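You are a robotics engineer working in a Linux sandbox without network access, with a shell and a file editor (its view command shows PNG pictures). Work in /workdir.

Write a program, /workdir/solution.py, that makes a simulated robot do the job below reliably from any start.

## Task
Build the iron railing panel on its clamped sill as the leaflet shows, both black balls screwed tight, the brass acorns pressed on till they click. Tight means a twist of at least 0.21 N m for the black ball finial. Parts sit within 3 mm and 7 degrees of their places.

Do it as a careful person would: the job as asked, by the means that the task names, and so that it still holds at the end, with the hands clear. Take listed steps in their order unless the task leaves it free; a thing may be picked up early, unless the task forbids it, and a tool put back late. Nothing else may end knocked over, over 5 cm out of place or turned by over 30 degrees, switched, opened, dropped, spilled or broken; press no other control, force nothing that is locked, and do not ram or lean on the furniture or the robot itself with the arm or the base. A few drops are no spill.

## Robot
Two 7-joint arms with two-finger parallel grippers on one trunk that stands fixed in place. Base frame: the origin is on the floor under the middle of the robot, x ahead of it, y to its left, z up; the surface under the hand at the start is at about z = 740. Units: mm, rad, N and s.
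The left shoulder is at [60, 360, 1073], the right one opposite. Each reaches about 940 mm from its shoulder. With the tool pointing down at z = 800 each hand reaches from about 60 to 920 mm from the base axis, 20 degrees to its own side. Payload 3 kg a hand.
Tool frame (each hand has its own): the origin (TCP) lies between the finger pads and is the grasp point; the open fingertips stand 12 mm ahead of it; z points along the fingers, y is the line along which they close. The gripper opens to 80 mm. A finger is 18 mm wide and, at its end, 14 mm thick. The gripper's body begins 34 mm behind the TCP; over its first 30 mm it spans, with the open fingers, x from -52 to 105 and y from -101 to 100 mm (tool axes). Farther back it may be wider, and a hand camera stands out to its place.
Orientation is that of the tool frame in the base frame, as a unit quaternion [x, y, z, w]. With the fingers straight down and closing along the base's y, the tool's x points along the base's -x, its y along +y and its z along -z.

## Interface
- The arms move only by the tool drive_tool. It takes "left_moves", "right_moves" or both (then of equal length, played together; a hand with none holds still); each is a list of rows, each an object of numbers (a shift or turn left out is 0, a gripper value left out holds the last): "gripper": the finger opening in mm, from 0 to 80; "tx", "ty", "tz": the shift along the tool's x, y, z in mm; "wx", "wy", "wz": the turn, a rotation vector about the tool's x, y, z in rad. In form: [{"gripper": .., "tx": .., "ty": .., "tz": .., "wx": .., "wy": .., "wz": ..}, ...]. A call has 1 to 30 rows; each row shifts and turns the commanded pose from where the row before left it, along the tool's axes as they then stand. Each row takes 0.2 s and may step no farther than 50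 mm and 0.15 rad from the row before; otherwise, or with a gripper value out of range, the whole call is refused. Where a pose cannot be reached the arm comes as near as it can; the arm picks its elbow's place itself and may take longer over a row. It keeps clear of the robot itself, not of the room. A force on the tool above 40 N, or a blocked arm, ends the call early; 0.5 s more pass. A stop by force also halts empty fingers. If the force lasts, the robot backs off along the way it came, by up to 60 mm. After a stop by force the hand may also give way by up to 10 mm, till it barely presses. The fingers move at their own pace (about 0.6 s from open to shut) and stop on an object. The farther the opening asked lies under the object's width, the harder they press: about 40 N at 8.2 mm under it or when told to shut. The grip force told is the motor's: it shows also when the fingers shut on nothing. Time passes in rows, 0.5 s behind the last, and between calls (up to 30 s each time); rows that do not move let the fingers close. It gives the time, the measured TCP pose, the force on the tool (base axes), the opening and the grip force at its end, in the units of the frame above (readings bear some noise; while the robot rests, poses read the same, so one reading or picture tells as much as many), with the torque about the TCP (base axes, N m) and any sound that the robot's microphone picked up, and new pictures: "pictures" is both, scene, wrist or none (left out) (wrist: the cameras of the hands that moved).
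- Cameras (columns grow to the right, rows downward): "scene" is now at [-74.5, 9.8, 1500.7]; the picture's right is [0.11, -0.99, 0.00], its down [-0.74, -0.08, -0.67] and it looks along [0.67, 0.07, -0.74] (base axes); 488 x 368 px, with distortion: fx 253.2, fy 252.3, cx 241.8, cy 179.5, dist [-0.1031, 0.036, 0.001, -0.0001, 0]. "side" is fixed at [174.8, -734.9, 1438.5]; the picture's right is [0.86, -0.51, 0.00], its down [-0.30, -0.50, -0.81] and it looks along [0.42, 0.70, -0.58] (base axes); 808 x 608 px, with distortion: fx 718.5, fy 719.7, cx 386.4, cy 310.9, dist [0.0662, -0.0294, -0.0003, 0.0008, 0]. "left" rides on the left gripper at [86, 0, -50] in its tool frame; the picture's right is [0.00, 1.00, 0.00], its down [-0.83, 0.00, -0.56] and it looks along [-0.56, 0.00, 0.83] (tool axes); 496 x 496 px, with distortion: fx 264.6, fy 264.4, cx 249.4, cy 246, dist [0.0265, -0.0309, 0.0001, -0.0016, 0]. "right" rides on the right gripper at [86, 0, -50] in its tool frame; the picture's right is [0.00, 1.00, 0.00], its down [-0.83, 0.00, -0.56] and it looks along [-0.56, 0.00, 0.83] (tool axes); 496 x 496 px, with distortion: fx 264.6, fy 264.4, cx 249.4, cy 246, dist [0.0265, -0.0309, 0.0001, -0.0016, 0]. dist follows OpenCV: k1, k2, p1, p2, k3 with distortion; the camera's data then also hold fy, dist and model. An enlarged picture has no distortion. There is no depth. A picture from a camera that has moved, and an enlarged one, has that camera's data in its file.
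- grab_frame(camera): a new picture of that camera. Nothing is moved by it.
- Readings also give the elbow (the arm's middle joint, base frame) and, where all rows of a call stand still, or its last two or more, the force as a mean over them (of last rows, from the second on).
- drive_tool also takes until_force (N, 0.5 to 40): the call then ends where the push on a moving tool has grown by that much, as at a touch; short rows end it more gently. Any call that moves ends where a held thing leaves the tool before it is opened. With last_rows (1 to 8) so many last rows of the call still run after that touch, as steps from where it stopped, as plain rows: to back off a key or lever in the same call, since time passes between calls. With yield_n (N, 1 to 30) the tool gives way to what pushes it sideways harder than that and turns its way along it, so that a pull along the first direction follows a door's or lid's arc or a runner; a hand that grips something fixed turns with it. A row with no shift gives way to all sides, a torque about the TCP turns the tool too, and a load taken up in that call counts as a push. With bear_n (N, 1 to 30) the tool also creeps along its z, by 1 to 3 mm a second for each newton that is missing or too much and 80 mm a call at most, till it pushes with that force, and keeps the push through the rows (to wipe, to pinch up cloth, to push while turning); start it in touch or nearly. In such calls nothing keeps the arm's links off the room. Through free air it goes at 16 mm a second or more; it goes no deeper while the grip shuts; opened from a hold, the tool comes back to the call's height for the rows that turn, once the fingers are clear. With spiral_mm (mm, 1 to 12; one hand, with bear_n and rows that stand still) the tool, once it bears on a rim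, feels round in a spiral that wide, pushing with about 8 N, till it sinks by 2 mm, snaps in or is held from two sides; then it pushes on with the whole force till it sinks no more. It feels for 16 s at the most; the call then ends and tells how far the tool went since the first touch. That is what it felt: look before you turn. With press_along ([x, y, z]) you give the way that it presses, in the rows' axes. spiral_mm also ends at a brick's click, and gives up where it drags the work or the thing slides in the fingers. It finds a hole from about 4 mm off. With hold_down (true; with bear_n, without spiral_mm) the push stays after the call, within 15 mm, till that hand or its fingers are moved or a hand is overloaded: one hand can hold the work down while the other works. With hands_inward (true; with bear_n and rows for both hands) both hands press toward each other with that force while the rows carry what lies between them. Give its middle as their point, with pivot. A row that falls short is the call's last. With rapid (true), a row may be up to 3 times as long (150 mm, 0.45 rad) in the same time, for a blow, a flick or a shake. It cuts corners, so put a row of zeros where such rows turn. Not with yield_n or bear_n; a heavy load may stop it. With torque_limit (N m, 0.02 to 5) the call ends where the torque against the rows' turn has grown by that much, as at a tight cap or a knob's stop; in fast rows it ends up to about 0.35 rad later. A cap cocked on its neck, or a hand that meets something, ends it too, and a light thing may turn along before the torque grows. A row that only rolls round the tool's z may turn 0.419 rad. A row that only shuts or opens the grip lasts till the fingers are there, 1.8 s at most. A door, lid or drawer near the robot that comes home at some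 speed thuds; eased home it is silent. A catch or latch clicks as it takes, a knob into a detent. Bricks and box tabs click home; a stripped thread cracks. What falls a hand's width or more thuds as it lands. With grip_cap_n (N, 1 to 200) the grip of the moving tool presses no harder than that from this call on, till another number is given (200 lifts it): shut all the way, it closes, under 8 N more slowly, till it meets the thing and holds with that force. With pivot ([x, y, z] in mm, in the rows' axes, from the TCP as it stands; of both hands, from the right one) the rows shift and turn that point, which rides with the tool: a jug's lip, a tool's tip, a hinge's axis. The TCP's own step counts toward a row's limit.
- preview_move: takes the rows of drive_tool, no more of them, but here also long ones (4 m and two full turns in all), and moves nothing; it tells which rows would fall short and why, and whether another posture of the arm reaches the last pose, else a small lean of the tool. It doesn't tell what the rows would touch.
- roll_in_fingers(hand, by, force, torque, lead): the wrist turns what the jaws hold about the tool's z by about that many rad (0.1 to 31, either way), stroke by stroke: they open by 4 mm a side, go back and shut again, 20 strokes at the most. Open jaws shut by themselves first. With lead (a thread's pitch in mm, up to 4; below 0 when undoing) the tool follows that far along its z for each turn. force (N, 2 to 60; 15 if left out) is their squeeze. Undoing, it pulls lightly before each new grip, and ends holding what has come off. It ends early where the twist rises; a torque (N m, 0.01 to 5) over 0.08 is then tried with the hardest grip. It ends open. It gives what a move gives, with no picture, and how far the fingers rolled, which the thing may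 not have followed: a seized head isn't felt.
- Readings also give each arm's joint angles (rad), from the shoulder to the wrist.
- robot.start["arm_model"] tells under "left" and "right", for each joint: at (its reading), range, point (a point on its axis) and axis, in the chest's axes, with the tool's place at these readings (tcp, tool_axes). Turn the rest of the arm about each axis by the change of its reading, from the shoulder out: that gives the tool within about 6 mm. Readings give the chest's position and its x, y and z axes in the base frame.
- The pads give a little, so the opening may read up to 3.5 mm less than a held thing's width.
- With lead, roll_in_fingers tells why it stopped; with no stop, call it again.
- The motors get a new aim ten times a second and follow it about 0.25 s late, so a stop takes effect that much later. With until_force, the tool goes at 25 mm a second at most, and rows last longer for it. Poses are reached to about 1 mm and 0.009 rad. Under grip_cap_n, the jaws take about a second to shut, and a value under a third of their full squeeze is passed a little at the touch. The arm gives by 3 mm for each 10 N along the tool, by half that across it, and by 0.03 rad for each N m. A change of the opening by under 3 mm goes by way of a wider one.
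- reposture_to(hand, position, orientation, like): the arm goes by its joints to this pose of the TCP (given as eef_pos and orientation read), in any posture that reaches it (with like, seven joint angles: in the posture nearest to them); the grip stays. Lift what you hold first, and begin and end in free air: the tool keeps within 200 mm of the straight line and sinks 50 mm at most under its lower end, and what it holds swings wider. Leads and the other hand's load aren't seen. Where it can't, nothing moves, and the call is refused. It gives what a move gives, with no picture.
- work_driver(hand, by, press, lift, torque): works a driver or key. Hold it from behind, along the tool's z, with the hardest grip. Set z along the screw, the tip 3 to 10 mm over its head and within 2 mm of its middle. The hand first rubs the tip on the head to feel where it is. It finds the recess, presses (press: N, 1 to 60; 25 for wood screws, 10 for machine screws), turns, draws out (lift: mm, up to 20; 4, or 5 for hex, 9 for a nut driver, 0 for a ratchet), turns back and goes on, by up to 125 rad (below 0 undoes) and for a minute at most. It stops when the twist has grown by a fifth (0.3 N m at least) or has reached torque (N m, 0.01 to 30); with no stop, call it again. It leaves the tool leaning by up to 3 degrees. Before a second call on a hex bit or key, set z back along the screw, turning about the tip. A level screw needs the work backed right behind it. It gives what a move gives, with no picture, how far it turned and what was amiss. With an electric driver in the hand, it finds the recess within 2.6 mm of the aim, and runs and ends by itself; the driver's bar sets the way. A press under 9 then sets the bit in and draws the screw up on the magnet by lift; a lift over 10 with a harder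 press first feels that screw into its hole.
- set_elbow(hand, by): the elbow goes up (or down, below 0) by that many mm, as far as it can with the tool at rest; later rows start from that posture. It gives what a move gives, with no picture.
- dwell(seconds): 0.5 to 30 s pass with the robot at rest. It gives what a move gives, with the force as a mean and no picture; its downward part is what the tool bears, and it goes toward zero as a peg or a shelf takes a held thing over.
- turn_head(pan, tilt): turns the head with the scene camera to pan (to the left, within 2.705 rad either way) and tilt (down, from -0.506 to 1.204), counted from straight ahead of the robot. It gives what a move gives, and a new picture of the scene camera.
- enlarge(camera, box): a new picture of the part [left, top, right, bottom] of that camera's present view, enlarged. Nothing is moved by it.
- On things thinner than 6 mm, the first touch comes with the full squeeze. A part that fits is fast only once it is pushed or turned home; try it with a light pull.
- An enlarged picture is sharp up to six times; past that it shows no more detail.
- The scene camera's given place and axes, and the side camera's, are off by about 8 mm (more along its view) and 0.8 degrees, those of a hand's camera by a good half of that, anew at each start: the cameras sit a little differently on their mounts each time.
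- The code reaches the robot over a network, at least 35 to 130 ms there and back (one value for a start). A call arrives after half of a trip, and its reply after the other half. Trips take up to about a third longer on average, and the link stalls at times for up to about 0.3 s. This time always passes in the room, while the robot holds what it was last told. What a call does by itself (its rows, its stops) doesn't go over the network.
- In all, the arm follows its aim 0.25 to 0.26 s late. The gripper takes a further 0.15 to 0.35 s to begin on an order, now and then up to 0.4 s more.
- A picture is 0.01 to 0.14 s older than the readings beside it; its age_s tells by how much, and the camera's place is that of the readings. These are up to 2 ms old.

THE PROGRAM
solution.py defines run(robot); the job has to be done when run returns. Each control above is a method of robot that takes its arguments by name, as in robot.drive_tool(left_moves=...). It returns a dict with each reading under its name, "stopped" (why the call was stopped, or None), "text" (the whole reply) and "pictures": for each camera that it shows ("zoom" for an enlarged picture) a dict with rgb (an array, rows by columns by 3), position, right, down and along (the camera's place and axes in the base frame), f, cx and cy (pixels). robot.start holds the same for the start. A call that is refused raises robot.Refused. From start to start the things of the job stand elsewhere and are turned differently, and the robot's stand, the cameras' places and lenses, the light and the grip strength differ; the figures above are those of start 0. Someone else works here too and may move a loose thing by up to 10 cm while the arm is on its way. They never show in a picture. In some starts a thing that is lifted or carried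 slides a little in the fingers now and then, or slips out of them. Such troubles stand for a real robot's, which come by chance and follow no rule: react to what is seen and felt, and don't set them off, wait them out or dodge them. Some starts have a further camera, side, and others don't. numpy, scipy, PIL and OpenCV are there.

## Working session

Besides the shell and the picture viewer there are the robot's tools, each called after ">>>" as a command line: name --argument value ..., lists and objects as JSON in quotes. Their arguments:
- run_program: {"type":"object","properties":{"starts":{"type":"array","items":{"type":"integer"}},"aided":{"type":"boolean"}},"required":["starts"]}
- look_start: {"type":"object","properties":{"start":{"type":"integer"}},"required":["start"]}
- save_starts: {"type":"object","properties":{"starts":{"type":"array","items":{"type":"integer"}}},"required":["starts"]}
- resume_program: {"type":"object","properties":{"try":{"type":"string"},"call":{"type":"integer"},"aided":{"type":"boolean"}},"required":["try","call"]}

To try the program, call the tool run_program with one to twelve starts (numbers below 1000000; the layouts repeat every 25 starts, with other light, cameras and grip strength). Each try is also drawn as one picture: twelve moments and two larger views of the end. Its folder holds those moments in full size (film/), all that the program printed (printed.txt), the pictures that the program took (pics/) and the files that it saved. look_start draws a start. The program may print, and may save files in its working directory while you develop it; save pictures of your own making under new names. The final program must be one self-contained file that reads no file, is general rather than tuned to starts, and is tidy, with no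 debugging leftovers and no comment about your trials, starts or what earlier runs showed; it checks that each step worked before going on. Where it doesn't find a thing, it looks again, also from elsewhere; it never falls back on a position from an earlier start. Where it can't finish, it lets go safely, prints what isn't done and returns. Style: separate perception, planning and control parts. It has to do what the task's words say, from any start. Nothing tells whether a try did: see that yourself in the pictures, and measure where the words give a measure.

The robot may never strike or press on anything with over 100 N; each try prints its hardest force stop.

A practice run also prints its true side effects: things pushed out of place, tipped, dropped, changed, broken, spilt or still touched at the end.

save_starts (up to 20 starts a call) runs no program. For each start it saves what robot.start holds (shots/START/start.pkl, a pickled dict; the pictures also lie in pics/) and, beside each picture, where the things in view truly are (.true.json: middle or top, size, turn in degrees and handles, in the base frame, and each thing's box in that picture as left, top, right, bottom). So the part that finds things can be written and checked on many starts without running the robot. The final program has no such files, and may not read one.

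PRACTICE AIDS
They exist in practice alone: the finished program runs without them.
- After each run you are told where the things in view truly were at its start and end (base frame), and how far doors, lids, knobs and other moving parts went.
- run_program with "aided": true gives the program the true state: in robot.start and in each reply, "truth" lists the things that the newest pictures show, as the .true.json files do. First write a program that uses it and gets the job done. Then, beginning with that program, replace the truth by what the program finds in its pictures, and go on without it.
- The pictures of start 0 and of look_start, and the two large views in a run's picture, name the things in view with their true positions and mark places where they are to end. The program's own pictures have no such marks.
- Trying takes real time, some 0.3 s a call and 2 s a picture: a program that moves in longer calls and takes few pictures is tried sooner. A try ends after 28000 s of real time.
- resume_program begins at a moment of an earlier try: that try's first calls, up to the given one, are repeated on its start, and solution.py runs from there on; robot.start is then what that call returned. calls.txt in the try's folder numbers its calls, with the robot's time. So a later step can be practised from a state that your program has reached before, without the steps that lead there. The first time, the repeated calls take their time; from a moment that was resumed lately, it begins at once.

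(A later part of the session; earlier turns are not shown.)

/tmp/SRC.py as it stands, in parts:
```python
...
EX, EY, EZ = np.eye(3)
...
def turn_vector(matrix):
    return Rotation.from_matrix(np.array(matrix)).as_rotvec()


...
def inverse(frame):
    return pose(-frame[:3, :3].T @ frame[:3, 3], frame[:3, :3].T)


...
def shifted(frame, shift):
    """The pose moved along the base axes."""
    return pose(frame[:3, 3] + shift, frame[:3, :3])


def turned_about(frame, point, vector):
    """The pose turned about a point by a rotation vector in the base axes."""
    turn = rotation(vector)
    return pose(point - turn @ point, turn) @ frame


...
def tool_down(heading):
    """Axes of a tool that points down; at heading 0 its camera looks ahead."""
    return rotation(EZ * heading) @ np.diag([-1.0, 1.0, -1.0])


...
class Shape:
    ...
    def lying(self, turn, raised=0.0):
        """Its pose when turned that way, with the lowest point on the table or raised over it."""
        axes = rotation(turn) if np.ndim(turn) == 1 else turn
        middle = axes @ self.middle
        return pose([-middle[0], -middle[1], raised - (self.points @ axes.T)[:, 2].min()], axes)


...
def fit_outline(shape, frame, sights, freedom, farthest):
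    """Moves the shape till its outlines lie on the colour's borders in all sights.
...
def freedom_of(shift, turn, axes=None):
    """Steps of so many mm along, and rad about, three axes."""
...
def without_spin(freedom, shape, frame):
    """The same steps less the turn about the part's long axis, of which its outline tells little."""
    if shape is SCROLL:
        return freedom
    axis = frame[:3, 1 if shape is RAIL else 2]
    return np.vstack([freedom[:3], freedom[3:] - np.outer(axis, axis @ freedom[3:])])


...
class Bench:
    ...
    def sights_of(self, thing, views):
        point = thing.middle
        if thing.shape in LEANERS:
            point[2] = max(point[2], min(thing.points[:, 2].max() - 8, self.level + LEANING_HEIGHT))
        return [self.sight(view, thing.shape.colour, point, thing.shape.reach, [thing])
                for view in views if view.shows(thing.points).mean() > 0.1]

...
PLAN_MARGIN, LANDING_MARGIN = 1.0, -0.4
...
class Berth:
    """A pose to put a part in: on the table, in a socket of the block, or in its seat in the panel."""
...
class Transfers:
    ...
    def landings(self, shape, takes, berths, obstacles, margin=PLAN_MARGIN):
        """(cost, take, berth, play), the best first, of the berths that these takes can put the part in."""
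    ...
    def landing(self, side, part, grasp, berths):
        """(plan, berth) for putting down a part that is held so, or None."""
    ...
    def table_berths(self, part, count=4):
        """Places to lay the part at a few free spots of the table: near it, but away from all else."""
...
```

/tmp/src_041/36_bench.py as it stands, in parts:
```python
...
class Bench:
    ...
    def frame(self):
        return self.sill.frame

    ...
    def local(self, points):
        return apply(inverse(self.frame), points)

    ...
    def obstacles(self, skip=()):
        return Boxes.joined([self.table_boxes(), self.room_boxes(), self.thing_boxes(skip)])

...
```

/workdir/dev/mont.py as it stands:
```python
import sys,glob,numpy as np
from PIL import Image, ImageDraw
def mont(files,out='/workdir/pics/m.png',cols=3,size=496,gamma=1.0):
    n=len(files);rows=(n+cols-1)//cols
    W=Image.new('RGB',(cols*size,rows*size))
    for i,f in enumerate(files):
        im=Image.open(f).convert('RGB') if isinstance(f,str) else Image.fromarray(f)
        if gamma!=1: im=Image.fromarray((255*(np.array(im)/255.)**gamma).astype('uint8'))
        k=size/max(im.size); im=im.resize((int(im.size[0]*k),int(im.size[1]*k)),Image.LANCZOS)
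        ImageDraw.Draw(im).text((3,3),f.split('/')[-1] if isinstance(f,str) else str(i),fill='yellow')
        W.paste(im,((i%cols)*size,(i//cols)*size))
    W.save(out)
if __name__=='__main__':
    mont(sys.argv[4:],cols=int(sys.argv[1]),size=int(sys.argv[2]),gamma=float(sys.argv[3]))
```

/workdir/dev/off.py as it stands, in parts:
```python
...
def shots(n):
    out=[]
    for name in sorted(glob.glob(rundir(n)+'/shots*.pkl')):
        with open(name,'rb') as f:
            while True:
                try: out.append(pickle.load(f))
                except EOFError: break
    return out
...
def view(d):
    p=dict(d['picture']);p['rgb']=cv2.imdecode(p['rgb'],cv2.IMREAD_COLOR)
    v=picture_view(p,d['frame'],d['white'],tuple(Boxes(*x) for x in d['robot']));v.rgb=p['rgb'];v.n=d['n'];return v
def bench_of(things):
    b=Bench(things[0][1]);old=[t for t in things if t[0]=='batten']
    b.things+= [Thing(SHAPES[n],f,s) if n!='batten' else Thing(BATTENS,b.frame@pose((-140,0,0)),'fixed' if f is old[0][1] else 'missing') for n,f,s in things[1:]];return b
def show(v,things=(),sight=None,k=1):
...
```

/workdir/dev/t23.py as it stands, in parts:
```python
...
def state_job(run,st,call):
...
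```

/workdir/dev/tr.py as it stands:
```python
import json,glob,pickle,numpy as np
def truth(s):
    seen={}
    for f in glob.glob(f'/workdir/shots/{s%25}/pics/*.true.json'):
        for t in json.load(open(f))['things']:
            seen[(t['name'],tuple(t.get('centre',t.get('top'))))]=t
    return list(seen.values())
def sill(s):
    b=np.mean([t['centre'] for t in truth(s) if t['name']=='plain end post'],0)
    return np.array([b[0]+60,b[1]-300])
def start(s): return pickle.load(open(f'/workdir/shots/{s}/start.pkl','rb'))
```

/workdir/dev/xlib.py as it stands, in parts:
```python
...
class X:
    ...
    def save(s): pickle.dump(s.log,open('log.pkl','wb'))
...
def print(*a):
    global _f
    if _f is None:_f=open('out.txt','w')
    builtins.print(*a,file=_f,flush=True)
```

View /tmp/a.png

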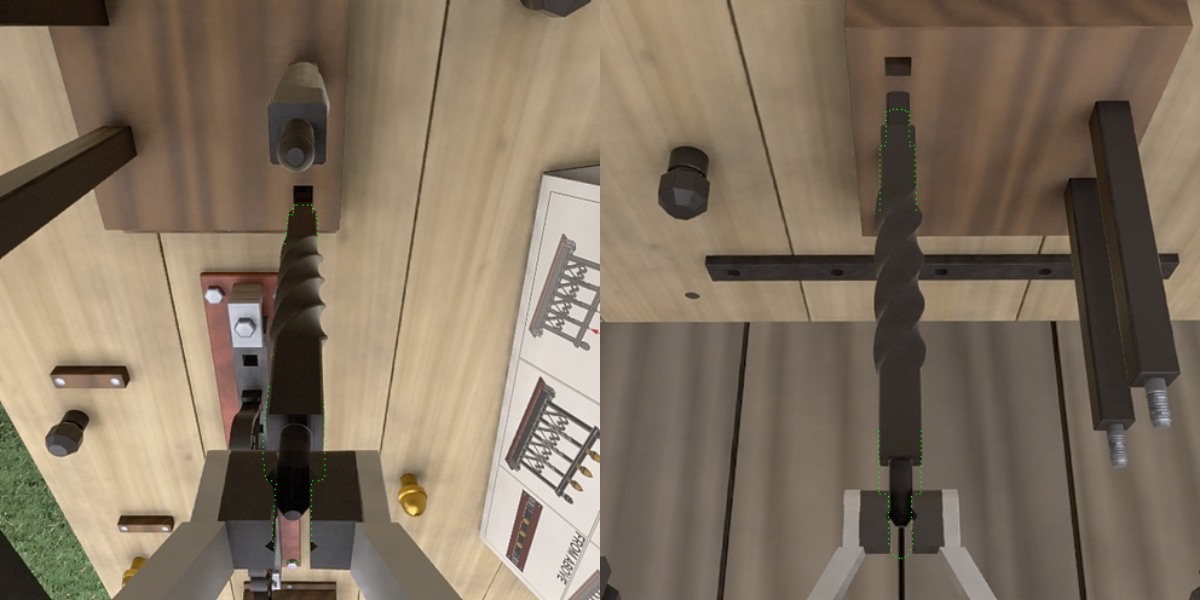

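```bash
cd /workdir; cat src/20_drawings.py
```

```text
# ======================================================================
# The kit's drawings
# ======================================================================

SILL_HEIGHT = 28.0
SEAT_HEIGHT = 28.8
HOLE_PITCH = 37.5
TENON = 22.0
SHOULDER = 135.0
RAIL_THICKNESS = 8.0
BATTEN_HEIGHT = 12.0
THREAD_PITCH = 1.25
TENON_PLAY = 0.125
BAR_ROLL = 0.29  # how far a lying bar rolls on its twisted middle before a corner stops it


@dataclass
class Shape:
    """A rigid thing, as convex pieces for the pictures and as boxes for the planner.

    `rests` are the ways it can lie, the usual one first, as poses over the spot of the table
    under its middle. It looks the same after a turn by `period` about its own z."""
    name: str
    colour: str
    pieces: list
    boxes: Boxes
    middle: np.ndarray
    period: float
    rough: list = field(default_factory=list)
    rests: list = field(default_factory=list)

    def __post_init__(self):
        self.middle = np.array(self.middle, float)
        self.points = np.vstack(self.pieces + self.rough)
        self.reach = float(np.linalg.norm(self.points - self.middle, axis=1).max())

    def lying(self, turn, raised=0.0):
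        """Its pose when turned that way, with the lowest point on the table or raised over it."""
        axes = rotation(turn) if np.ndim(turn) == 1 else turn
        middle = axes @ self.middle
        return pose([-middle[0], -middle[1], raised - (self.points @ axes.T)[:, 2].min()], axes)


def loft(*rings):
    """A convex piece through rings of (outline, height)."""
    return np.vstack([np.c_[outline, np.full(len(outline), z)] for outline, z in rings])


def oblong(x, y=None):
    return np.array([(-1, -1), (1, -1), (1, 1), (-1, 1)]) * (x / 2, (x if y is None else y) / 2)


def polygon(radius, corners=16):
    angles = (np.arange(corners) + 0.5) * 2 * np.pi / corners
    return radius * np.c_[np.cos(angles), np.sin(angles)]


def bevelled(width, bevel):
    """A square with its corners cut."""
    return np.vstack([oblong(width, width - 2 * bevel), oblong(width - 2 * bevel, width)])


def slab(x, y, low, high, at=(0, 0)):
    return loft((oblong(x, y) + at, low), (oblong(x, y) + at, high))


def tenon():
    return loft((oblong(5.5), -TENON), (bevelled(9.8, 0.8), 2.9 - TENON), (bevelled(9.8, 0.8), 0))


def draw_scroll():
    strap = np.array([(2, 8), (3.3, 15), (5.4, 20), (8.1, 25), (11.8, 30), (16, 35), (19.8, 40), (22.6, 45),
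                      (24.2, 50), (24.5, 54.5), (23.8, 59), (21.5, 64), (17.8, 67.6), (12.8, 68.9), (8.4, 67.5),
                      (5.1, 64), (3.9, 59), (4.8, 54.4), (7.3, 51.4), (10.5, 50.8), (12.9, 52.7)])
    way = np.gradient(strap, axis=0)
    across = way[:, ::-1] * (1, -1) / np.linalg.norm(way, axis=1, keepdims=True) * 1.5
    pieces = [tenon(), slab(15.5, 15.5, 0, 8.4)]
    for side, k in itertools.product((-1, 1), range(len(strap) - 1)):
        quad = np.vstack([strap[k:k + 2] + across[k:k + 2], strap[k:k + 2] - across[k:k + 2]]) * (side, 1)
        pieces.append(np.vstack([np.c_[np.full(4, x), quad] for x in (-7.1, 7.1)]))
    boxes = Boxes.spanning([(-5, 5, -5, 5, -TENON, 0), (-8, 8, -8, 8, 0, 9), (-7, 7, -9, 9, 9, 24),
                            (-7, 7, -18, 18, 24, 36), (-7, 7, -26, 26, 36, 70.5)])
    shape = Shape("scroll", "iron", pieces, boxes, (0, 0, 24.5), np.pi)
    flat = rotation(EY * np.pi / 2)
    leans = [(0, 0), (0.42, 0), (-0.42, 0), (0, 0.45), (0, -0.45),
             (-0.15, 0.9), (-0.15, -0.9), (-0.25, 1.4), (-0.25, -1.4)]
    shape.rests = [shape.lying(rotation(EY * pitch) @ rotation(EX * roll) @ flat) for pitch, roll in leans]
    return shape


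def draw_bar():
    pin = loft((polygon(3.9, 10), SHOULDER), (polygon(3.9, 10), SHOULDER + 18), (polygon(1.85, 10), SHOULDER + 21))
    square = bevelled(13.85, 0.8)
    pieces = [tenon(), loft((square, 0), (square, 29)), loft((square, 113), (square, SHOULDER)), pin]
    twist = loft((polygon(8.2, 10), 29), (polygon(8.2, 10), 113))
    boxes = Boxes.spanning([(-5, 5, -5, 5, -TENON, 0), (-8, 8, -8, 8, 0, SHOULDER),
                            (-4, 4, -4, 4, SHOULDER, SHOULDER + 21)])
    shape = Shape("bar", "iron", pieces, boxes, (0, 0, 67), np.pi / 2, rough=[twist])
    shape.rests = [shape.lying(EY * (np.pi / 2 + pitch)) for pitch in (0, 0.2, -0.2)]
    return shape


def draw_post(*stretches):
    """The post, with the outline taken from these stretches of its shaft."""
    stud = loft((polygon(3.9, 10), SHOULDER), (polygon(3.9, 10), SHOULDER + 19))
    square = bevelled(15.55, 0.5)
    pieces = [tenon()] + [loft((square, low), (square, high)) for low, high in stretches]
    boxes = Boxes.spanning([(-5, 5, -5, 5, -TENON, 0), (-8, 8, -8, 8, 0, SHOULDER),
                            (-4, 4, -4, 4, SHOULDER, SHOULDER + 19)])
    shaft = loft((square, 0), (square, SHOULDER))
    shape = Shape("post", "iron", pieces, boxes, (0, 0, 66), np.pi / 2, rough=[stud, shaft])
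    shape.rests = [shape.lying(EY * (np.pi / 2 + pitch)) for pitch in (0, 0.2, -0.2)]
    return shape


def draw_rail():
    half = RAIL_THICKNESS / 2
    hole = polygon(5.1, 12)
    cell = hole / np.abs(hole).max(axis=1, keepdims=True) * 12.5
    pieces = [slab(25, 5.5, -half, half, (0, side * 165.25)) for side in (-1, 1)]
    pieces += [slab(25, 50, -half, half, (0, 75 * k + 37.5)) for k in range(-2, 2)]
    for k, n in itertools.product(range(-2, 3), range(12)):
        wedge = np.vstack([hole[[n - 1, n]], cell[[n - 1, n]]]) + (0, 75 * k)
        pieces.append(loft((wedge, -half), (wedge, half)))
    shape = Shape("rail", "iron", pieces, Boxes.spanning([(-12.5, 12.5, -168, 168, -half, half)]), (0, 0, 0), np.pi)
    shape.rests = [shape.lying(EY * roll) for roll in (0, 0.3, -0.3, 0.6, -0.6)]
    return shape


def draw_ball():
    head = loft((polygon(9.8, 8), 12.1), (polygon(14.35, 8), 19.1), (polygon(14.35, 8), 30.7), (polygon(8, 8), 37.6))
    stem = loft((polygon(11), 0), (polygon(11), 12))
    boxes = Boxes.spanning([(-4, 4, -4, 4, 6, 12, 6), (-6, 6, -6, 6, 20, 30, 8)])
    shape = Shape("ball", "iron", [stem, head], boxes, (0, 0, 19), np.pi / 4)
    shape.rests = [shape.lying(EY * pitch) for pitch in (0, 0.27, 1.55, 2.3, np.pi)]
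    return shape


def draw_acorn():
    rings = ((8.4, 0), (8.4, 17)), ((13.2, 16.6), (14.5, 23), (12.5, 24)), ((1.8, 38), (2.4, 42.9))
    dome = (12.5, 24), (12.25, 28), (11.2, 32.7), (8.15, 36.8), (3.6, 39.3)
    pieces = [loft(*((polygon(r), z) for r, z in ring)) for ring in (*rings, dome)]
    boxes = Boxes.spanning([(-3, 3, -3, 3, 5.5, 12, 5.5), (-5, 5, -5, 5, 22, 33, 9.5)])
    shape = Shape("acorn", "brass", pieces, boxes, (0, 0, 21.3), 0.0)
    shape.rests = [shape.lying(EY * pitch) for pitch in (0, 0.18, 1.3, 1.9)]
    return shape


def draw_fixture(name, colour, period, *slabs):
    """A fixed thing of slabs (x size, y size, bottom, top[, centre]) over its foot on the table."""
    pieces = [slab(*s) for s in slabs]
    boxes = Boxes.spanning([np.column_stack([p.min(axis=0), p.max(axis=0)]).ravel() for p in pieces])
    shape = Shape(name, colour, pieces, boxes, (0, 0, max(s[3] for s in slabs) / 2), period)
    shape.rests = [np.eye(4)]
    return shape


def draw_leaflet():
    slope = np.arctan2(134, 265)
    lean = pose((-96.5, 0, 0), rotation(EY * slope))
    sheet = apply(lean, slab(2, 420, 0, 297))
    boxes = Boxes.joined([Boxes.spanning([(-2, 60, -211, 211, 0, 297)]).placed(lean),
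                          Boxes.spanning([(-96, 97, -211, 211, 0, 20), (0, 97, -211, 211, 0, 200)])])
    shape = Shape("leaflet", "paper", [sheet], boxes, (-30, 0, 132), 2 * np.pi)
    shape.rests = [np.eye(4)]
    return shape


SCROLL, BAR, RAIL, BALL, ACORN = draw_scroll(), draw_bar(), draw_rail(), draw_ball(), draw_acorn()
POST, POST_ENDS = draw_post((0, SHOULDER)), draw_post((0, 8), (SHOULDER - 8, SHOULDER))
UPRIGHTS, FINIALS = (BAR, POST), (BALL, ACORN)
KIT = (RAIL, BALL, BALL, ACORN, ACORN, ACORN, SCROLL, SCROLL, SCROLL, SCROLL)
LEAFLET = draw_leaflet()
RACK = draw_fixture("rack", "walnut", np.pi, (144, 164, 0, 28), (144, 188, 0, 4))
BLOCK = draw_fixture("block", "walnut", np.pi, (124, 129, 0, 28), (124, 153, 0, 4))
BATTENS = draw_fixture("battens", "cherry", np.pi, *((58, 16, 0, BATTEN_HEIGHT, (0, y)) for y in (-112, 112)))
SILL = draw_fixture("sill", "iron", np.pi, (70, 418, 0, 6), (26, 340, 0, SILL_HEIGHT),
                    *((24, 38, 0, 35, (0, y)) for y in (-182, 182)),
                    *((14, 14, 0, 41, (0, y)) for y in (-186, 186)),
                    *((12, 12, 0, 12, (x, y)) for x in (-25, 25) for y in (-198, 198)))
SILL_PLATE = SILL.pieces.pop(0)
BLOCK_SOCKETS = [(x, y, 28) for x in (-40, 40) for y in (-43, 43)]
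BLOCK_TOPS = [(-40, 0, 28), (40, 0, 28), (0, 43, 28), (0, -43, 28)]
RACK_SOCKETS = [(BAR, (50, y, 28)) for y in (-60, 0, 60)] + [(POST, (-50, y, 28)) for y in (-30, 30)]
SOCKETS = {"sill": [(0, HOLE_PITCH * hole, SEAT_HEIGHT) for hole in range(-4, 5)],
           "rack": [socket for _, socket in RACK_SOCKETS], "block": BLOCK_SOCKETS}

# The leaflet's steps: the part, the holes of the sill that it goes in or over, and its height.
RAIL_TOP = SEAT_HEIGHT + SHOULDER + RAIL_THICKNESS
STEPS = ((SCROLL, (-3, -1, 1, 3), SEAT_HEIGHT), (BAR, (-2, 0, 2), SEAT_HEIGHT), (POST, (-4, 4), SEAT_HEIGHT),
         (RAIL, (0,), RAIL_TOP - RAIL_THICKNESS / 2), (BALL, (-4, 4), RAIL_TOP), (ACORN, (-2, 0, 2), RAIL_TOP))
PANEL = [(shape, pose((0, HOLE_PITCH * hole, height))) for shape, holes, height in STEPS for hole in holes]

# The bench in the sill's frame: its top, the fences behind it and on its left, and a fence post.
BENCH_TOP = (-238, 460, -598, 598)
FENCES = [(540, 900, -2000, 2000, -740, 1500), (-2000, 900, 684, 1000, -740, 1500), (-775, -672, 596, 700, -740, 1500)]
# The robot's own plate and the head's pole, in the base frame.
ROBOT_PLATE = (-200, 175, -520, 520, 700, 740)
HEAD_POLE = (-160, -60, -45, 45, 740, 1560)


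@dataclass(eq=False)
class Thing:
    """A thing on the bench; its state is fixed, loose, held, fitted or missing.

    `views` show it where it is, `failed` are the holds that did not work on it,
    and `trail` the spots that it was dragged from."""
    shape: Shape
    frame: np.ndarray
    state: str = "loose"
    views: list = field(default_factory=list)
    failed: list = field(default_factory=list)
    trail: list = field(default_factory=list)

    @property
    def middle(self):
        return apply(self.frame, self.shape.middle)

    @property
    def points(self):
        return apply(self.frame, self.shape.points)

    def boxes(self):
        return self.shape.boxes.placed(self.frame)
```

```bash
cd /workdir; cat src/45_planner.py
```

```text
# ======================================================================
# Planning: free postures and routes
# ======================================================================

SIDES = ("left", "right")
OTHER = {"left": "right", "right": "left"}
TRAVEL_ROOM = 18.0
ARM_ROOM = 12.0


class Trouble(Exception):
    """A step did not work; the message says what was found."""


class Balked(Trouble):
    """The robot refused a move."""


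def finger_boxes(opening):
    spans = []
    for sign in (-1, 1):
        inner = opening / 2
        spans += [(-9.5, 9.5, sign * inner, sign * (inner + 14.5), -6, 12.3),
                  (-10.5, 10.5, sign * (inner + 5), sign * (inner + 22), -17, -6),
                  (-11, 11, sign * (inner + 11), sign * (inner + 27), -34, -17)]
    return Boxes.spanning(spans)


PALM = Boxes.spanning([(-17, 17, -98, 98, -112, -40, 6),
                       (-53, -20, -18, 18, -83, -44),
                       (70, 110, -15, 15, -80, -43),
                       (20, 80, -8, 8, -98, -62),
                       (-5, 5, -5, 5, -190, -135, 41),
                       (-27, 27, -92, 92, -112, -85),
                       (-31, 31, -92, 92, -160, -112)])


def hand_boxes(opening):
    return Boxes.joined([finger_boxes(opening), PALM])


@dataclass
class Limb:
    """What the planner knows of one arm."""
    chain: Chain
    joints: np.ndarray
    tool: np.ndarray
    opening: float = 80.0
    load: Boxes = field(default_factory=lambda: Boxes.spanning([]))

    def hand(self, opening=None):
        return Boxes.joined([hand_boxes(self.opening if opening is None else opening), self.load])

    def link_boxes(self, joints=None):
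        frames = self.chain.frames(self.joints if joints is None else joints)
        return [boxes.placed(frames[:, link]) for link, boxes in self.chain.links]


@dataclass
class Plan:
    """A posture at the first of some tool poses, from which the others are reached straight."""
    cost: float
    joints: np.ndarray
    tools: list
    tag: object = None


class Planner:
    """Finds postures and joint-space routes that keep an arm off the room and the other arm."""

    def __init__(self, limbs):
        self.limbs = limbs
        self.random = np.random.default_rng(0)

    def body(self, side, joints=None, with_load=True):
        """The boxes of an arm with its hand, as it stands or in another posture."""
        limb = self.limbs[side]
        tool = limb.tool if joints is None else limb.chain.tools(joints)
        hand = limb.hand() if with_load else hand_boxes(limb.opening)
        return Boxes.joined(limb.link_boxes(joints) + [hand.placed(tool)])

    def within_reach(self, tools):
        """Which of these tool poses at least one arm is long enough for."""
        return np.any([limb.chain.within_reach(tools) for limb in self.limbs.values()], axis=0)

    def stretch(self, points):
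        """How far points lie out from the nearer shoulder."""
        shoulders = [limb.chain.points[1] for limb in self.limbs.values()]
        return np.min([np.linalg.norm((points - shoulder)[..., :2], axis=-1) for shoulder in shoulders], axis=0)

    def arm_room(self, side, joints, obstacles):
        """The least distance from the arm's links to the obstacles, for each posture."""
        sets = self.limbs[side].link_boxes(joints)
        return Boxes.joined(sets).gaps(obstacles).reshape(len(sets), -1).min(axis=0)

    def hand_room(self, side, tools, obstacles, hand=None):
        """The least distance from the hand and its load to the obstacles, for each tool pose."""
        hand = self.limbs[side].hand() if hand is None else hand
        return hand.placed(tools).gaps(obstacles, 40.0).reshape(-1, len(hand)).min(axis=1)

    def room(self, side, joints, obstacles):
        tools = self.limbs[side].chain.tools(joints)
        return np.minimum(self.arm_room(side, joints, obstacles), self.hand_room(side, tools, obstacles))

    def postures(self, side, tools, obstacles, tries=20):
        """(cost, joints), best first, of postures at the first tool pose from which straight
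        moves through the others stay within the joints' ranges and keep the links clear."""
        limb = self.limbs[side]
        chain = limb.chain
        seeds = EASY_POSTURE + self.random.normal(size=(tries, 7)) * [0.5, 0.4, 0.5, 0.3, 0.7, 0.4, 0.0]
        seeds[:, 6] = np.linspace(chain.low[6] + 0.3, chain.high[6] - 0.3, tries)
        eased, ok = chain.solve(tools[0], np.vstack([limb.joints, seeds]), ease=0.25)
        loose, loose_ok = chain.solve(tools[0], np.vstack([limb.joints, seeds]), rounds=25)
        first = np.vstack([eased[ok], loose[loose_ok]])
        if not len(first):
            return []
        first = first[np.unique(np.round(first / 0.12), axis=0, return_index=True)[1]]
        joints, good = first, np.ones(len(first), bool)
        strain, room = chain.strain(first), self.arm_room(side, first, obstacles)
        good &= room > TRAVEL_ROOM + 2
        for tool in sampled_line(tools, 40.0, 0.2)[1:]:
            moved, ok = chain.solve(tool, joints, rounds=8)
            good &= ok & (np.abs(moved - joints).max(axis=1) < 0.5)
            joints = moved
            strain = np.maximum(strain, chain.strain(joints))
            room = np.minimum(room, self.arm_room(side, joints, obstacles))
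        good &= room > ARM_ROOM
        cost = strain + 0.04 * ((first - limb.joints) ** 2).sum(axis=1) + 0.03 * np.maximum(0, 60 - room)
        return [(cost[k], first[k]) for k in np.argsort(cost) if good[k]]

    def choose(self, side, options, obstacles, keep=3, most=40):
        """The best plan for options (cost, tool poses, tag), or None; the first pose must be in free air."""
        options = sorted(options, key=lambda option: option[0])
        if not options:
            return None
        free = self.hand_room(side, np.array([tools[0] for _, tools, _ in options]), obstacles) > TRAVEL_ROOM
        free &= [self.limbs[side].chain.within_reach(np.array(tools)).all() for _, tools, _ in options]
        plans = []
        for cost, tools, tag in list(itertools.compress(options, free))[:most]:
            if len(plans) >= keep or (plans and cost > min(plan.cost for plan in plans)):
                break
            postures = self.postures(side, tools, obstacles)
            if postures:
                plans.append(Plan(cost + postures[0][0], postures[0][1], tools, tag))
        return min(plans, key=lambda plan: plan.cost, default=None)

    def route(self, side, goal, obstacles, patience, inside=None):
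        """Joint-space waypoints from the present posture to the goal, or None.

        `inside` tells how far points lie within an area that the tool is to stay over."""
        start = self.limbs[side].joints
        chain = self.limbs[side].chain
        ends = self.room(side, np.array([start, goal]), obstacles)
        border = inside and min(90.0, inside(chain.tools([start, goal])[:, :3, 3]).min() - 15)

        def free(a, b):
            count = int(np.abs(a - b).max() / 0.035) + 2
            joints = np.linspace(a, b, count)
            if inside and inside(chain.tools(joints)[:, :3, 3]).min() < border:
                return False
            need = np.full(count, TRAVEL_ROOM)
            for end, room in zip((start, goal), ends):
                need = np.minimum(need, room - 1 + 40 * np.abs(joints - end).max(axis=1))
            return all((self.room(side, joints[k::4], obstacles) >= need[k::4]).all() for k in range(min(4, count)))

        if free(start, goal):
            return [goal]
        tools = chain.tools([start, goal])
        for height in (0, 60, 120, 200):
            top = tools[:, 2, 3].max() + height
            rise = [chain.solve(shifted(tool, EZ * (top - tool[2, 3])), joints)[0][0]
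                    for tool, joints in zip(tools, (start, goal))]
            for shares in ((), (0.25, 0.5, 0.75)):
                path = [start, rise[0]] + [self._on_line(chain, *rise, share) for share in shares] + [rise[1], goal]
                if all(free(a, b) for a, b in zip(path, path[1:])):
                    return shortened(path, free)[1:]
        path = self._grow_trees(chain, start, goal, free, patience)
        return None if path is None else shortened(path, free)[1:]

    @staticmethod
    def _on_line(chain, a, b, share):
        """The posture between two others, with the tool pulled onto the straight line between them."""
        joints = a + share * (b - a)
        first, last, tool = chain.tools([a, b, joints])
        return chain.solve(pose(between(first, last, share)[:3, 3], tool[:3, :3]), joints, rounds=10)[0][0]

    def _grow_trees(self, chain, start, goal, free, patience):
        trees = [[(start, None)], [(goal, None)]]
        for count in range(patience):
            mine, theirs = trees[count % 2], trees[1 - count % 2]
            share = self.random.random()
            middle = (start * share + goal * (1 - share) + 0.5 * EASY_POSTURE) / 1.5
            aim = np.clip(middle + self.random.normal(size=7) * 0.6, chain.low + 0.2, chain.high - 0.2)
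            near = min(mine, key=lambda node: np.linalg.norm(node[0] - aim))
            new = near[0] + (aim - near[0]) * min(1, 0.7 / np.linalg.norm(aim - near[0]))
            if not free(near[0], new):
                continue
            mine.append((new, near))
            far = min(theirs, key=lambda node: np.linalg.norm(node[0] - new))
            if free(new, far[0]):
                path = lineage(mine[-1])[::-1] + lineage(far)
                return path if count % 2 == 0 else path[::-1]
        return None


def lineage(node):
    return [] if node is None else [node[0]] + lineage(node[1])


def shortened(path, free):
    out, at = [path[0]], 0
    while at < len(path) - 1:
        at = next(k for k in range(len(path) - 1, at, -1) if k == at + 1 or free(path[at], path[k]))
        out.append(path[at])
    return out


def sampled_line(tools, step, turn):
    """Poses along straight moves through the given ones, the first included."""
    out = [tools[0]]
    for a, b in zip(tools, tools[1:]):
        distance, angle = apart(a, b)
        count = max(1, int(np.ceil(max(distance / step, angle / turn))))
        out += [between(a, b, (k + 1) / count) for k in range(count)]
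    return out
```

```bash
cd /workdir/dev; cat > t71.py <<'E'
from t23 import *
job=state_job(41,186,390);b=job.bench;arm=job.arms['left'];p=arm.part
print(arm.limb.tool, p.frame)
spots=job.transfers.table_berths(p,12)
print(len(spots),[b.local(s[0].frame[:3,3]).round() for s in spots])
hanging = [p.shape.lying(tool_down(0) @ arm.grasp.hold[:3, :3].T, raised) for raised in (0, 4, 8)]
for rest in hanging:
  for each in spots:
    bs=[Berth("table", spot.frame @ rest) for spot in each]
    L=job.transfers.landings(p.shape,[(0.,arm.grasp)],bs,b.obstacles([p]),LANDING_MARGIN)
    print(len(L),job.transfers.landing('left',p,arm.grasp,bs) is not None, end=' | ')
  print()
E
python3 t71.py; sed -n 1,140p ../src/36_bench.py
```

```text
[[  -0.     1.    -0.   604.9]
 [   1.     0.     0.   294.7]
 [   0.     0.    -1.  1106.8]
 [   0.     0.     0.     1. ]] [[   1.      0.     -0.    604.66]
 [   0.     -0.92    0.4   294.21]
 [  -0.     -0.4    -0.92 1092.61]
 [   0.      0.      0.      1.  ]]
3 [array([ 235., -300.,    0.]), array([ 235., -400.,    0.]), array([ 185., -475.,    0.])]
12 False | 12 False | 12 False | 
12 False | 12 False | 12 False | 
12 False | 12 False | 12 False | 
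# ======================================================================
# Perception: what lies where on the bench
# ======================================================================

LOOKALIKES = {"walnut": ("walnut", "cherry", "iron"), "cherry": ("walnut", "cherry", "iron", "brass")}
LEANERS, LEANING_HEIGHT = (SCROLL, BAR, POST), 34.0
GLARE = 0.7


class Bench:
    """The bench, placed by the sill, with the things known on it."""

    def __init__(self, sill):
        self.sill = Thing(SILL, sill, "fixed")
        self.things = [self.sill]
        self.mistakes = []

    @property
    def frame(self):
        return self.sill.frame

    @property
    def level(self):
        return self.frame[2, 3]

    def point(self, x, y, z=0.0):
        return apply(self.frame, (x, y, z))

    def local(self, points):
        return apply(inverse(self.frame), points)

    def inside(self, points):
        """How far points lie within the table's edges."""
        x, y = np.moveaxis(self.local(points)[..., :2], -1, 0)
        near, far, right, left = BENCH_TOP
        return np.minimum(np.minimum(x - near, far - x), np.minimum(y - right, left - y))

    def present(self, skip=()):
        return [t for t in self.things if t.state not in ("missing", "held") and t not in skip]

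    def of(self, shape, state):
        return [t for t in self.things if t.shape is shape and t.state == state]

    def lacks_parts(self):
        return any(thing.state == "missing" for thing in self.things)

    def table_boxes(self):
        return Boxes.spanning([(*BENCH_TOP, -60, 0)]).placed(self.frame)

    def room_boxes(self):
        return Boxes.joined([Boxes.spanning(FENCES).placed(self.frame), Boxes.spanning([ROBOT_PLATE, HEAD_POLE])])

    def thing_boxes(self, skip=()):
        return Boxes.joined(t.boxes() for t in self.present(skip))

    def obstacles(self, skip=()):
        return Boxes.joined([self.table_boxes(), self.room_boxes(), self.thing_boxes(skip)])

    def ground(self, point, shape):
        """The point under this one that a thing of this shape would rest on."""
        tops = Boxes.joined(t.boxes() for t in self.things if t.shape in (RACK, BLOCK) and shape in KIT + UPRIGHTS)
        drop = ray_hits(np.r_[point[:2], self.level + 100], -EZ[None], tops)[0]
        return np.r_[point[:2], self.level + max(0.0, 100 - drop) + (6.0 if shape is RAIL else 0.0)]

    def sight(self, view, colour, point, reach, skip=(), on_table=False):
        """The view with all masked that hides a thing at `point` or could be mistaken for it."""
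        others = self.present(skip)
        alike = [t for t in others if t.shape.colour in LOOKALIKES.get(colour, (colour,))]
        solid, dark = view.robot
        front = view.distances(Boxes.joined(t.boxes() for t in others if t not in alike and t is not self.sill))
        far_side = np.linalg.norm(point - view.eye) + reach / 2
        grid = np.stack(np.meshgrid(np.linspace(0, view.width - 1, 40), np.linspace(0, view.height - 1, 40)), axis=-1)
        rays = view.rays(grid)
        sink = np.maximum(-rays[:, 2], 1e-3)

        def spread(values):
            return sample(values.reshape(40, 40).astype(np.float32), np.stack(np.meshgrid(
                np.linspace(0, 39, view.width), np.linspace(0, 39, view.height)), axis=-1))

        limit = np.maximum(view.eye[2] - point[2], 0) / sink if view.eye[2] > point[2] + 30 else np.full(len(rays), 1e4)
        blocked = (front < spread(np.minimum(limit, far_side))) | (view.distances(solid) < far_side)
        if colour == "iron":
            blocked |= view.distances(dark) < 1e5
        if on_table:
            blocked |= spread(self.inside(view.eye + rays * ((view.eye[2] - self.level) / sink)[:, None])) < 3
        canvas = np.zeros(blocked.shape, np.uint8)
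        for stand in [t for t in others if t.shape in (RACK, BLOCK) and colour == "iron"]:  # their sides are dark
            view.paint(canvas, stand.shape.pieces, stand.frame)
            view.paint(canvas, [stand.shape.pieces[0][4:]], stand.frame, value=0)
        for thing in alike:
            view.paint(canvas, thing.shape.pieces + thing.shape.rough, thing.frame)
        grow = 2 * int(np.clip(0.9 * view.scale(point), 1, 3)) + 1
        screens = Boxes.joined(t.boxes() for t in others if t.shape in (SILL, RACK, BLOCK, RAIL))
        return Sight(view, view.valid & ~blocked & (cv2.dilate(canvas, np.ones((grow, grow), np.uint8)) == 0), screens)

    def sights_of(self, thing, views):
        point = thing.middle
        if thing.shape in LEANERS:
            point[2] = max(point[2], min(thing.points[:, 2].max() - 8, self.level + LEANING_HEIGHT))
        return [self.sight(view, thing.shape.colour, point, thing.shape.reach, [thing])
                for view in views if view.shows(thing.points).mean() > 0.1]

    def candidates(self, shape, views, centre, half, rests, headings=None):
        """For each way of resting the best (score, pose) of the shape within `half` mm of `centre`."""
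        pixel = 2.5 if shape is RAIL else float(np.clip(shape.reach / 32, 1.0, 4.0))
        ground = self.ground(centre, shape)
        spot = ground + EZ * apply(rests[0], shape.middle)[2]
        near = [view for view in views
                if view.shows(spot, -0.5 * half * view.scale(spot)) and view.eye[2] > spot[2] + 60]
        tall = shape is LEAFLET
        top = ground + EZ * LEANING_HEIGHT if shape in LEANERS and len(rests) > 1 else spot
        flats = [self.sight(view.flattened(spot, half + shape.reach * (1.5 if tall else 1), pixel), shape.colour, top,
                            shape.reach, on_table=not tall) for view in near]
        flats = sorted(flats, key=lambda flat: -flat.open.sum() * (flat.view.eye[2] - spot[2]) ** 2
                       / np.linalg.norm(flat.view.eye - spot) ** 3)[:3]
        if sum((flat.evidence(shape.colour) > 0).sum() for flat in flats) * pixel ** 2 < 100:
            return []
        found = []
        for rest in rests:
            period = shape.period if abs(rest[2, 2]) > 0.99 else 2 * np.pi
            turns = np.arange(0, period + 1e-6, np.clip(3.5 * pixel / shape.reach, 0.03, 0.4))
            poses = [pose(ground, rotation(EZ * heading)) @ rest
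                     for heading in (turns if headings is None else headings)]
            found.append(match_templates(shape, poses, flats, pixel, half))
        return sorted(found, key=lambda entry: -entry[0])

    def refine(self, thing, views, shift=4.0, turn=0.15, free=False):
        """A fit of the thing's pose; unless `free`, one that stands stays upright and the rail keeps its roll."""
        if thing.shape is RAIL and not free:
            freedom = without_spin(freedom_of(shift, turn), RAIL, thing.frame)
        elif thing.frame[2, 2] > 0.99999 and not free:
            rise = 0.5 if thing.shape in UPRIGHTS + FINIALS else 0.0
            freedom = freedom_of((shift, shift, rise), (0, 0, 0 if thing.shape in (BAR, POST, ACORN) else turn))
        elif thing.shape is ACORN:
            freedom = without_spin(freedom_of(shift, turn), ACORN, thing.frame)
        else:
            freedom = freedom_of(shift, turn)
        return fit_outline(thing.shape, thing.frame, self.sights_of(thing, views), freedom, shift)

    def find_fixture(self, shape, views, centre, half, swing):
```

```bash
cd /workdir/dev; cat > t72.py <<'E'
from off import *
S=shots((41,186))
views=[view(S[n]) for n in (76,77)]
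b=bench_of(S[77]['things']);part=[t for t in b.things if t.state=='held'][0]
tool=S[76]['tools']['left'];start=part.frame
sights=b.sights_of(part,views)
freedom = without_spin(freedom_of((4, 1, 4), (0.04, 0.12, 0.04), tool[:3, :3]), part.shape, start)
def tell(f,tag): print(tag,'%.2f %.2f'%(f.seen,f.match),(inverse(f.frame)@tool)[:3,3],turn_vector(f.frame[:3,:3]@start[:3,:3].T))
fit=fit_outline(part.shape,start,sights,freedom,4.0);tell(fit,'first')
for slide, swivel in itertools.product((0, 8, 16), (0.15, -0.15, 0.35, -0.35, 0, 0.6, -0.6, 0.9, -0.9)):
    moved = shifted(turned_about(start, tool[:3, 3], swivel * tool[:3, 1]), -EZ * slide)
    tell(fit_outline(part.shape, moved, sights, freedom, 6.0),(slide,swivel))
Image.fromarray(np.hstack([cv2.resize(show(s.view,[part],s),(600,600)) for s in sights])).save('/tmp/a.png')
E
python3 t72.py
```

```text
first 0.30 0.69 [  0.23  -0.38 151.69] [-0. -0. -0.]
(0, 0.15) 0.19 0.49 [  0.33   0.19 148.19] [ 0.15 -0.    0.  ]
(0, -0.15) 0.33 0.63 [  0.26  -0.2  148.72] [-0.11 -0.   -0.  ]
(0, 0.35) 0.13 0.78 [  0.4    3.85 148.15] [ 0.39 -0.    0.  ]
(0, -0.35) 0.44 0.32 [  0.27  -5.65 148.16] [-0.39 -0.   -0.  ]
(0, 0) 0.31 0.69 [  0.23  -0.19 151.74] [-0. -0. -0.]
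(0, 0.6) 0.19 0.36 [  0.76   1.04 148.2 ] [ 0.61 -0.01  0.  ]
(0, -0.6) 0.38 0.27 [  1.29   3.92 145.29] [-0.53 -0.03 -0.01]
(0, 0.9) 0.04 0.91 [  1.08   0.54 148.25] [ 0.9  -0.01  0.01]
(0, -0.9) 0.23 0.21 [  1.89   2.87 147.43] [-0.86 -0.06 -0.03]
(8, 0.15) 0.23 0.74 [  0.13   5.3  157.98] [ 0.18  0.   -0.  ]
(8, -0.15) 0.49 0.63 [  0.2   -0.58 156.25] [-0.14 -0.   -0.  ]
(8, 0.35) 0.18 0.87 [  0.34   3.91 156.5 ] [ 0.36  0.   -0.  ]
(8, -0.35) 0.43 0.49 [  0.54  -1.07 155.84] [-0.31 -0.02 -0.  ]
(8, 0) 0.38 0.93 [  0.13   1.43 157.22] [0. 0. 0.]
(8, 0.6) 0.28 0.49 [  0.37  12.87 153.76] [ 0.68  0.   -0.  ]
(8, -0.6) 0.36 0.50 [  0.63  -0.24 158.13] [-0.53 -0.03 -0.01]
(8, 0.9) 0.14 0.78 [  0.75   9.35 152.17] [ 0.93 -0.    0.  ]
(8, -0.9) 0.27 0.24 [ -0.33  -3.35 152.75] [-0.87 -0.    0.  ]
(16, 0.15) 0.23 0.74 [  0.19   2.94 158.67] [ 0.16  0.   -0.  ]
(16, -0.15) 0.41 0.64 [  0.09   5.52 160.37] [-0.07 -0.   -0.  ]
(16, 0.35) 0.21 0.83 [  0.41   6.57 159.8 ] [ 0.36 -0.    0.  ]
(16, -0.35) 0.41 0.45 [  0.59  -2.87 160.06] [-0.3  -0.02 -0.  ]
(16, 0) 0.39 0.83 [  0.09   3.32 163.2 ] [0.05 0.   0.  ]
(16, 0.6) 0.34 0.50 [  0.46  13.3  158.99] [0.64 0.   0.  ]
(16, -0.6) 0.45 0.38 [ -0.07 -17.16 159.33] [-0.67 -0.    0.  ]
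(16, 0.9) 0.25 0.53 [  0.78  16.14 157.15] [ 0.93 -0.    0.  ]
(16, -0.9) 0.36 0.36 [  0.05 -13.35 155.83] [-0.91 -0.01 -0.  ]
```

View /tmp/a.png

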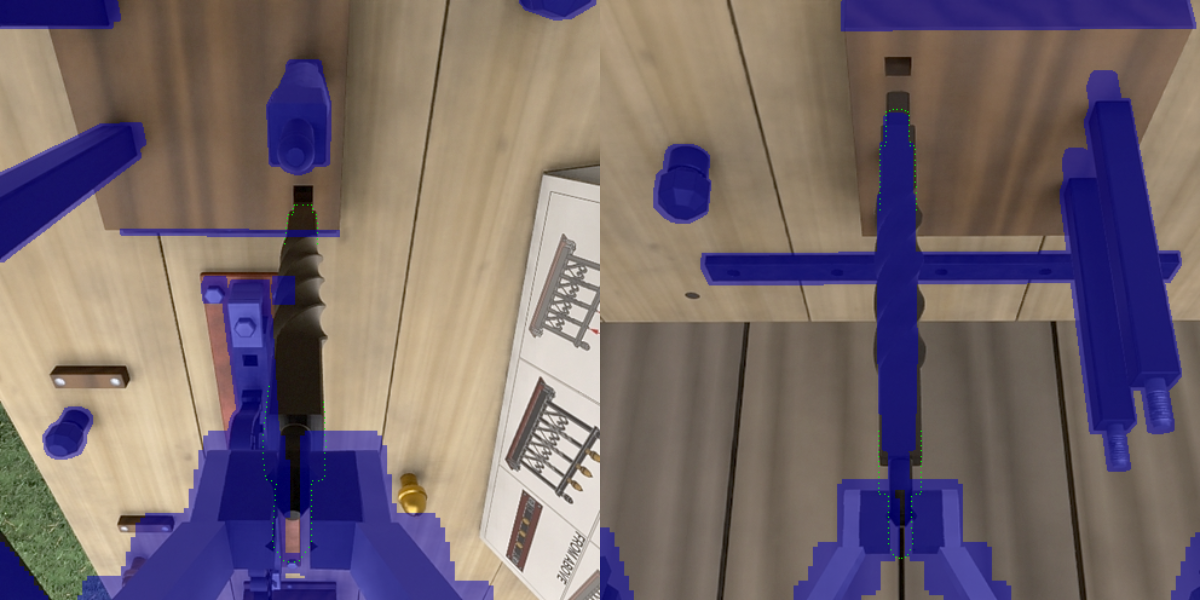

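```bash
cd /workdir; grep -n "TROUBLE" runs/041_start180/out.txt | cut -c1-250; N=$(grep -n "recursion" runs/041_start180/out.txt | head -1 | cut -d: -f1); sed -n "$((N-12)),$((N+16))p" runs/041_start180/out.txt | cut -c1-200; awk '{print $1,$2,$3,$4}' runs/041_start180/trace.txt | grep -c REFUSED; grep -n REFUSED runs/041_start180/trace.txt | sed -n '1,12p' | cut -c1-420
```

```text
36:TROUBLE the scroll is no longer where it was 133 
72:TROUBLE maximum recursion depth exceeded 2173 Traceback (most recent call last):
144:TROUBLE the scroll has slipped in the left hand 2223 
155:TROUBLE the scroll has slipped in the left hand 2250 
249:TROUBLE the rail has slipped in the left hand 2675 
251:TROUBLE the left arm was stopped: stopped (left hand): the held thing left the tool; the commanded pose is now the measured one 2677 
261:TROUBLE the next rail had to be searched for 2710 
279:TROUBLE the right arm was stopped: stopped (left hand): the held thing left the tool; the commanded pose is now the measured one 2776 
340:TROUBLE the acorn has slipped in the right hand 3060 
369:TROUBLE the acorn has slipped in the left hand 3140 
inspect rail [40, 41, 42] 0.96 0.80 [-88.    -4.16  10.03] (2.3020085429788946, 0.5547372496979271)
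inspect rail [43, 44, 45] 0.98 0.97 [-89.52  -4.13   4.  ] (6.220552333605606, 0.5551941063137646)
-- call 182 t 327.1 real 387 cpu 65
transfer rail [-89.52  -4.13   4.  ] -> table [-140.   25.   16.] left width 25 cost 3.29 leans 0.00 0.00
still there rail 46 0.16 0.91 2.7
  above 0.3
grip rail left short -0.5 gap 25.0 of 25.0 [0.5 0.6 0.1] lean 0.00
set down rail [-140.   25.   16.] short 0.0
inspect rail [47, 48, 49] 0.99 0.84 [-139.28   24.13   16.  ] (1.1296244841109033, 0.0014950239009601106)
-- call 211 t 382.8 real 460 cpu 73
-- call 211 t 382.8 real 467 cpu 78
inspect scroll [50, 51] 1.00 0.84 [154.27   1.08   7.75] (0.185008847827445, 0.0015053825416470167)
TROUBLE maximum recursion depth exceeded 2173 Traceback (most recent call last):
  File "solution.py", line 3105, in attempt
    return step(*arguments)
  File "solution.py", line 3046, in advance
    if not self.measured(part) or move(part):
           ~~~~~~~~~~~~~^^^^^^
  File "solution.py", line 3031, in measured
    if not part.views and not self.lookout.inspect(part):
                              ~~~~~~~~~~~~~~~~~~~~^^^^^^
  File "solution.py", line 2266, in inspect
    views += self.close_up(part, views)
             ~~~~~~~~~~~~~^^^^^^^^^^^^^
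  File "solution.py", line 2260, in close_up
    return self.look(point, reach + 22, options, obstacles, gently=bool(beside))
           ~~~~~~~~~^^^^^^^^^^^^^^^^^^^^^^^^^^^^^^^^^^^^^^^^^^^^^^^^^^^^^^^^^^^^
  File "solution.py", line 2220, in look
    if plan is not None and (self.mover.travel(side, plan, 100) if gently else self.mover.try_go(side, plan)):
994
225:225 reposture_to REFUSED the robot refused reposture_to: it found no way there; nothing moved
227:227 reposture_to REFUSED the robot refused reposture_to: it found no way there; nothing moved
228:228 reposture_to REFUSED the robot refused reposture_to: it found no way there; nothing moved
230:230 reposture_to REFUSED the robot refused reposture_to: it found no way there; nothing moved
232:232 reposture_to REFUSED the robot refused reposture_to: it found no way there; nothing moved
234:234 reposture_to REFUSED the robot refused reposture_to: it found no way there; nothing moved
236:236 reposture_to REFUSED the robot refused reposture_to: it found no way there; nothing moved
238:238 reposture_to REFUSED the robot refused reposture_to: it found no way there; nothing moved
240:240 reposture_to REFUSED the robot refused reposture_to: it found no way there; nothing moved
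242:242 reposture_to REFUSED the robot refused reposture_to: it found no way there; nothing moved
244:244 reposture_to REFUSED the robot refused reposture_to: it found no way there; nothing moved
246:246 reposture_to REFUSED the robot refused reposture_to: it found no way there; nothing moved
```

```bash
cd /workdir; cat runs/03[67]_*/out.txt runs/041_*/out.txt | grep "^held" | sed 's/\[[^]]*\]//' | awk '{print $2,$3,$4}' | python3 -c "
import sys,numpy as np,collections
d=collections.defaultdict(list)
for l in sys.stdin:
    n,s,m=l.split();d[n].append((float(s),float(m)))
for n,v in d.items():
    v=np.array(v);print(n,len(v),'seen',np.percentile(v[:,0],[0,2,10,50,90]).round(2),'match',np.percentile(v[:,1],[0,2,10,50,90]).round(2))
"; cat runs/03[67]_*/trace.txt runs/041_*/trace.txt | grep REFUSED | cut -d' ' -f2- | sed 's/[0-9.-]\+/N/g' | sort | uniq -c | sort -rn | head
```

```text
scroll 152 seen [0.37 0.41 0.46 0.6  0.75] match [0.7  0.75 0.81 0.93 0.99]
bar 142 seen [0.17 0.22 0.31 0.39 0.46] match [0.73 0.75 0.78 0.9  0.97]
post 72 seen [0.39 0.4  0.51 0.57 0.63] match [0.92 0.92 0.96 0.99 1.  ]
rail 38 seen [0.18 0.2  0.3  0.35 0.5 ] match [0.78 0.79 0.84 0.94 0.98]
ball 69 seen [0.32 0.33 0.38 0.54 0.58] match [0.85 0.9  0.93 0.97 0.99]
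acorn 103 seen [0.36 0.39 0.46 0.63 0.71] match [0.51 0.57 0.65 0.73 0.8 ]
   1065 reposture_to REFUSED the robot refused reposture_to: it found no way there; nothing moved
      1 reposture_to REFUSED maximum recursion depth exceeded
```

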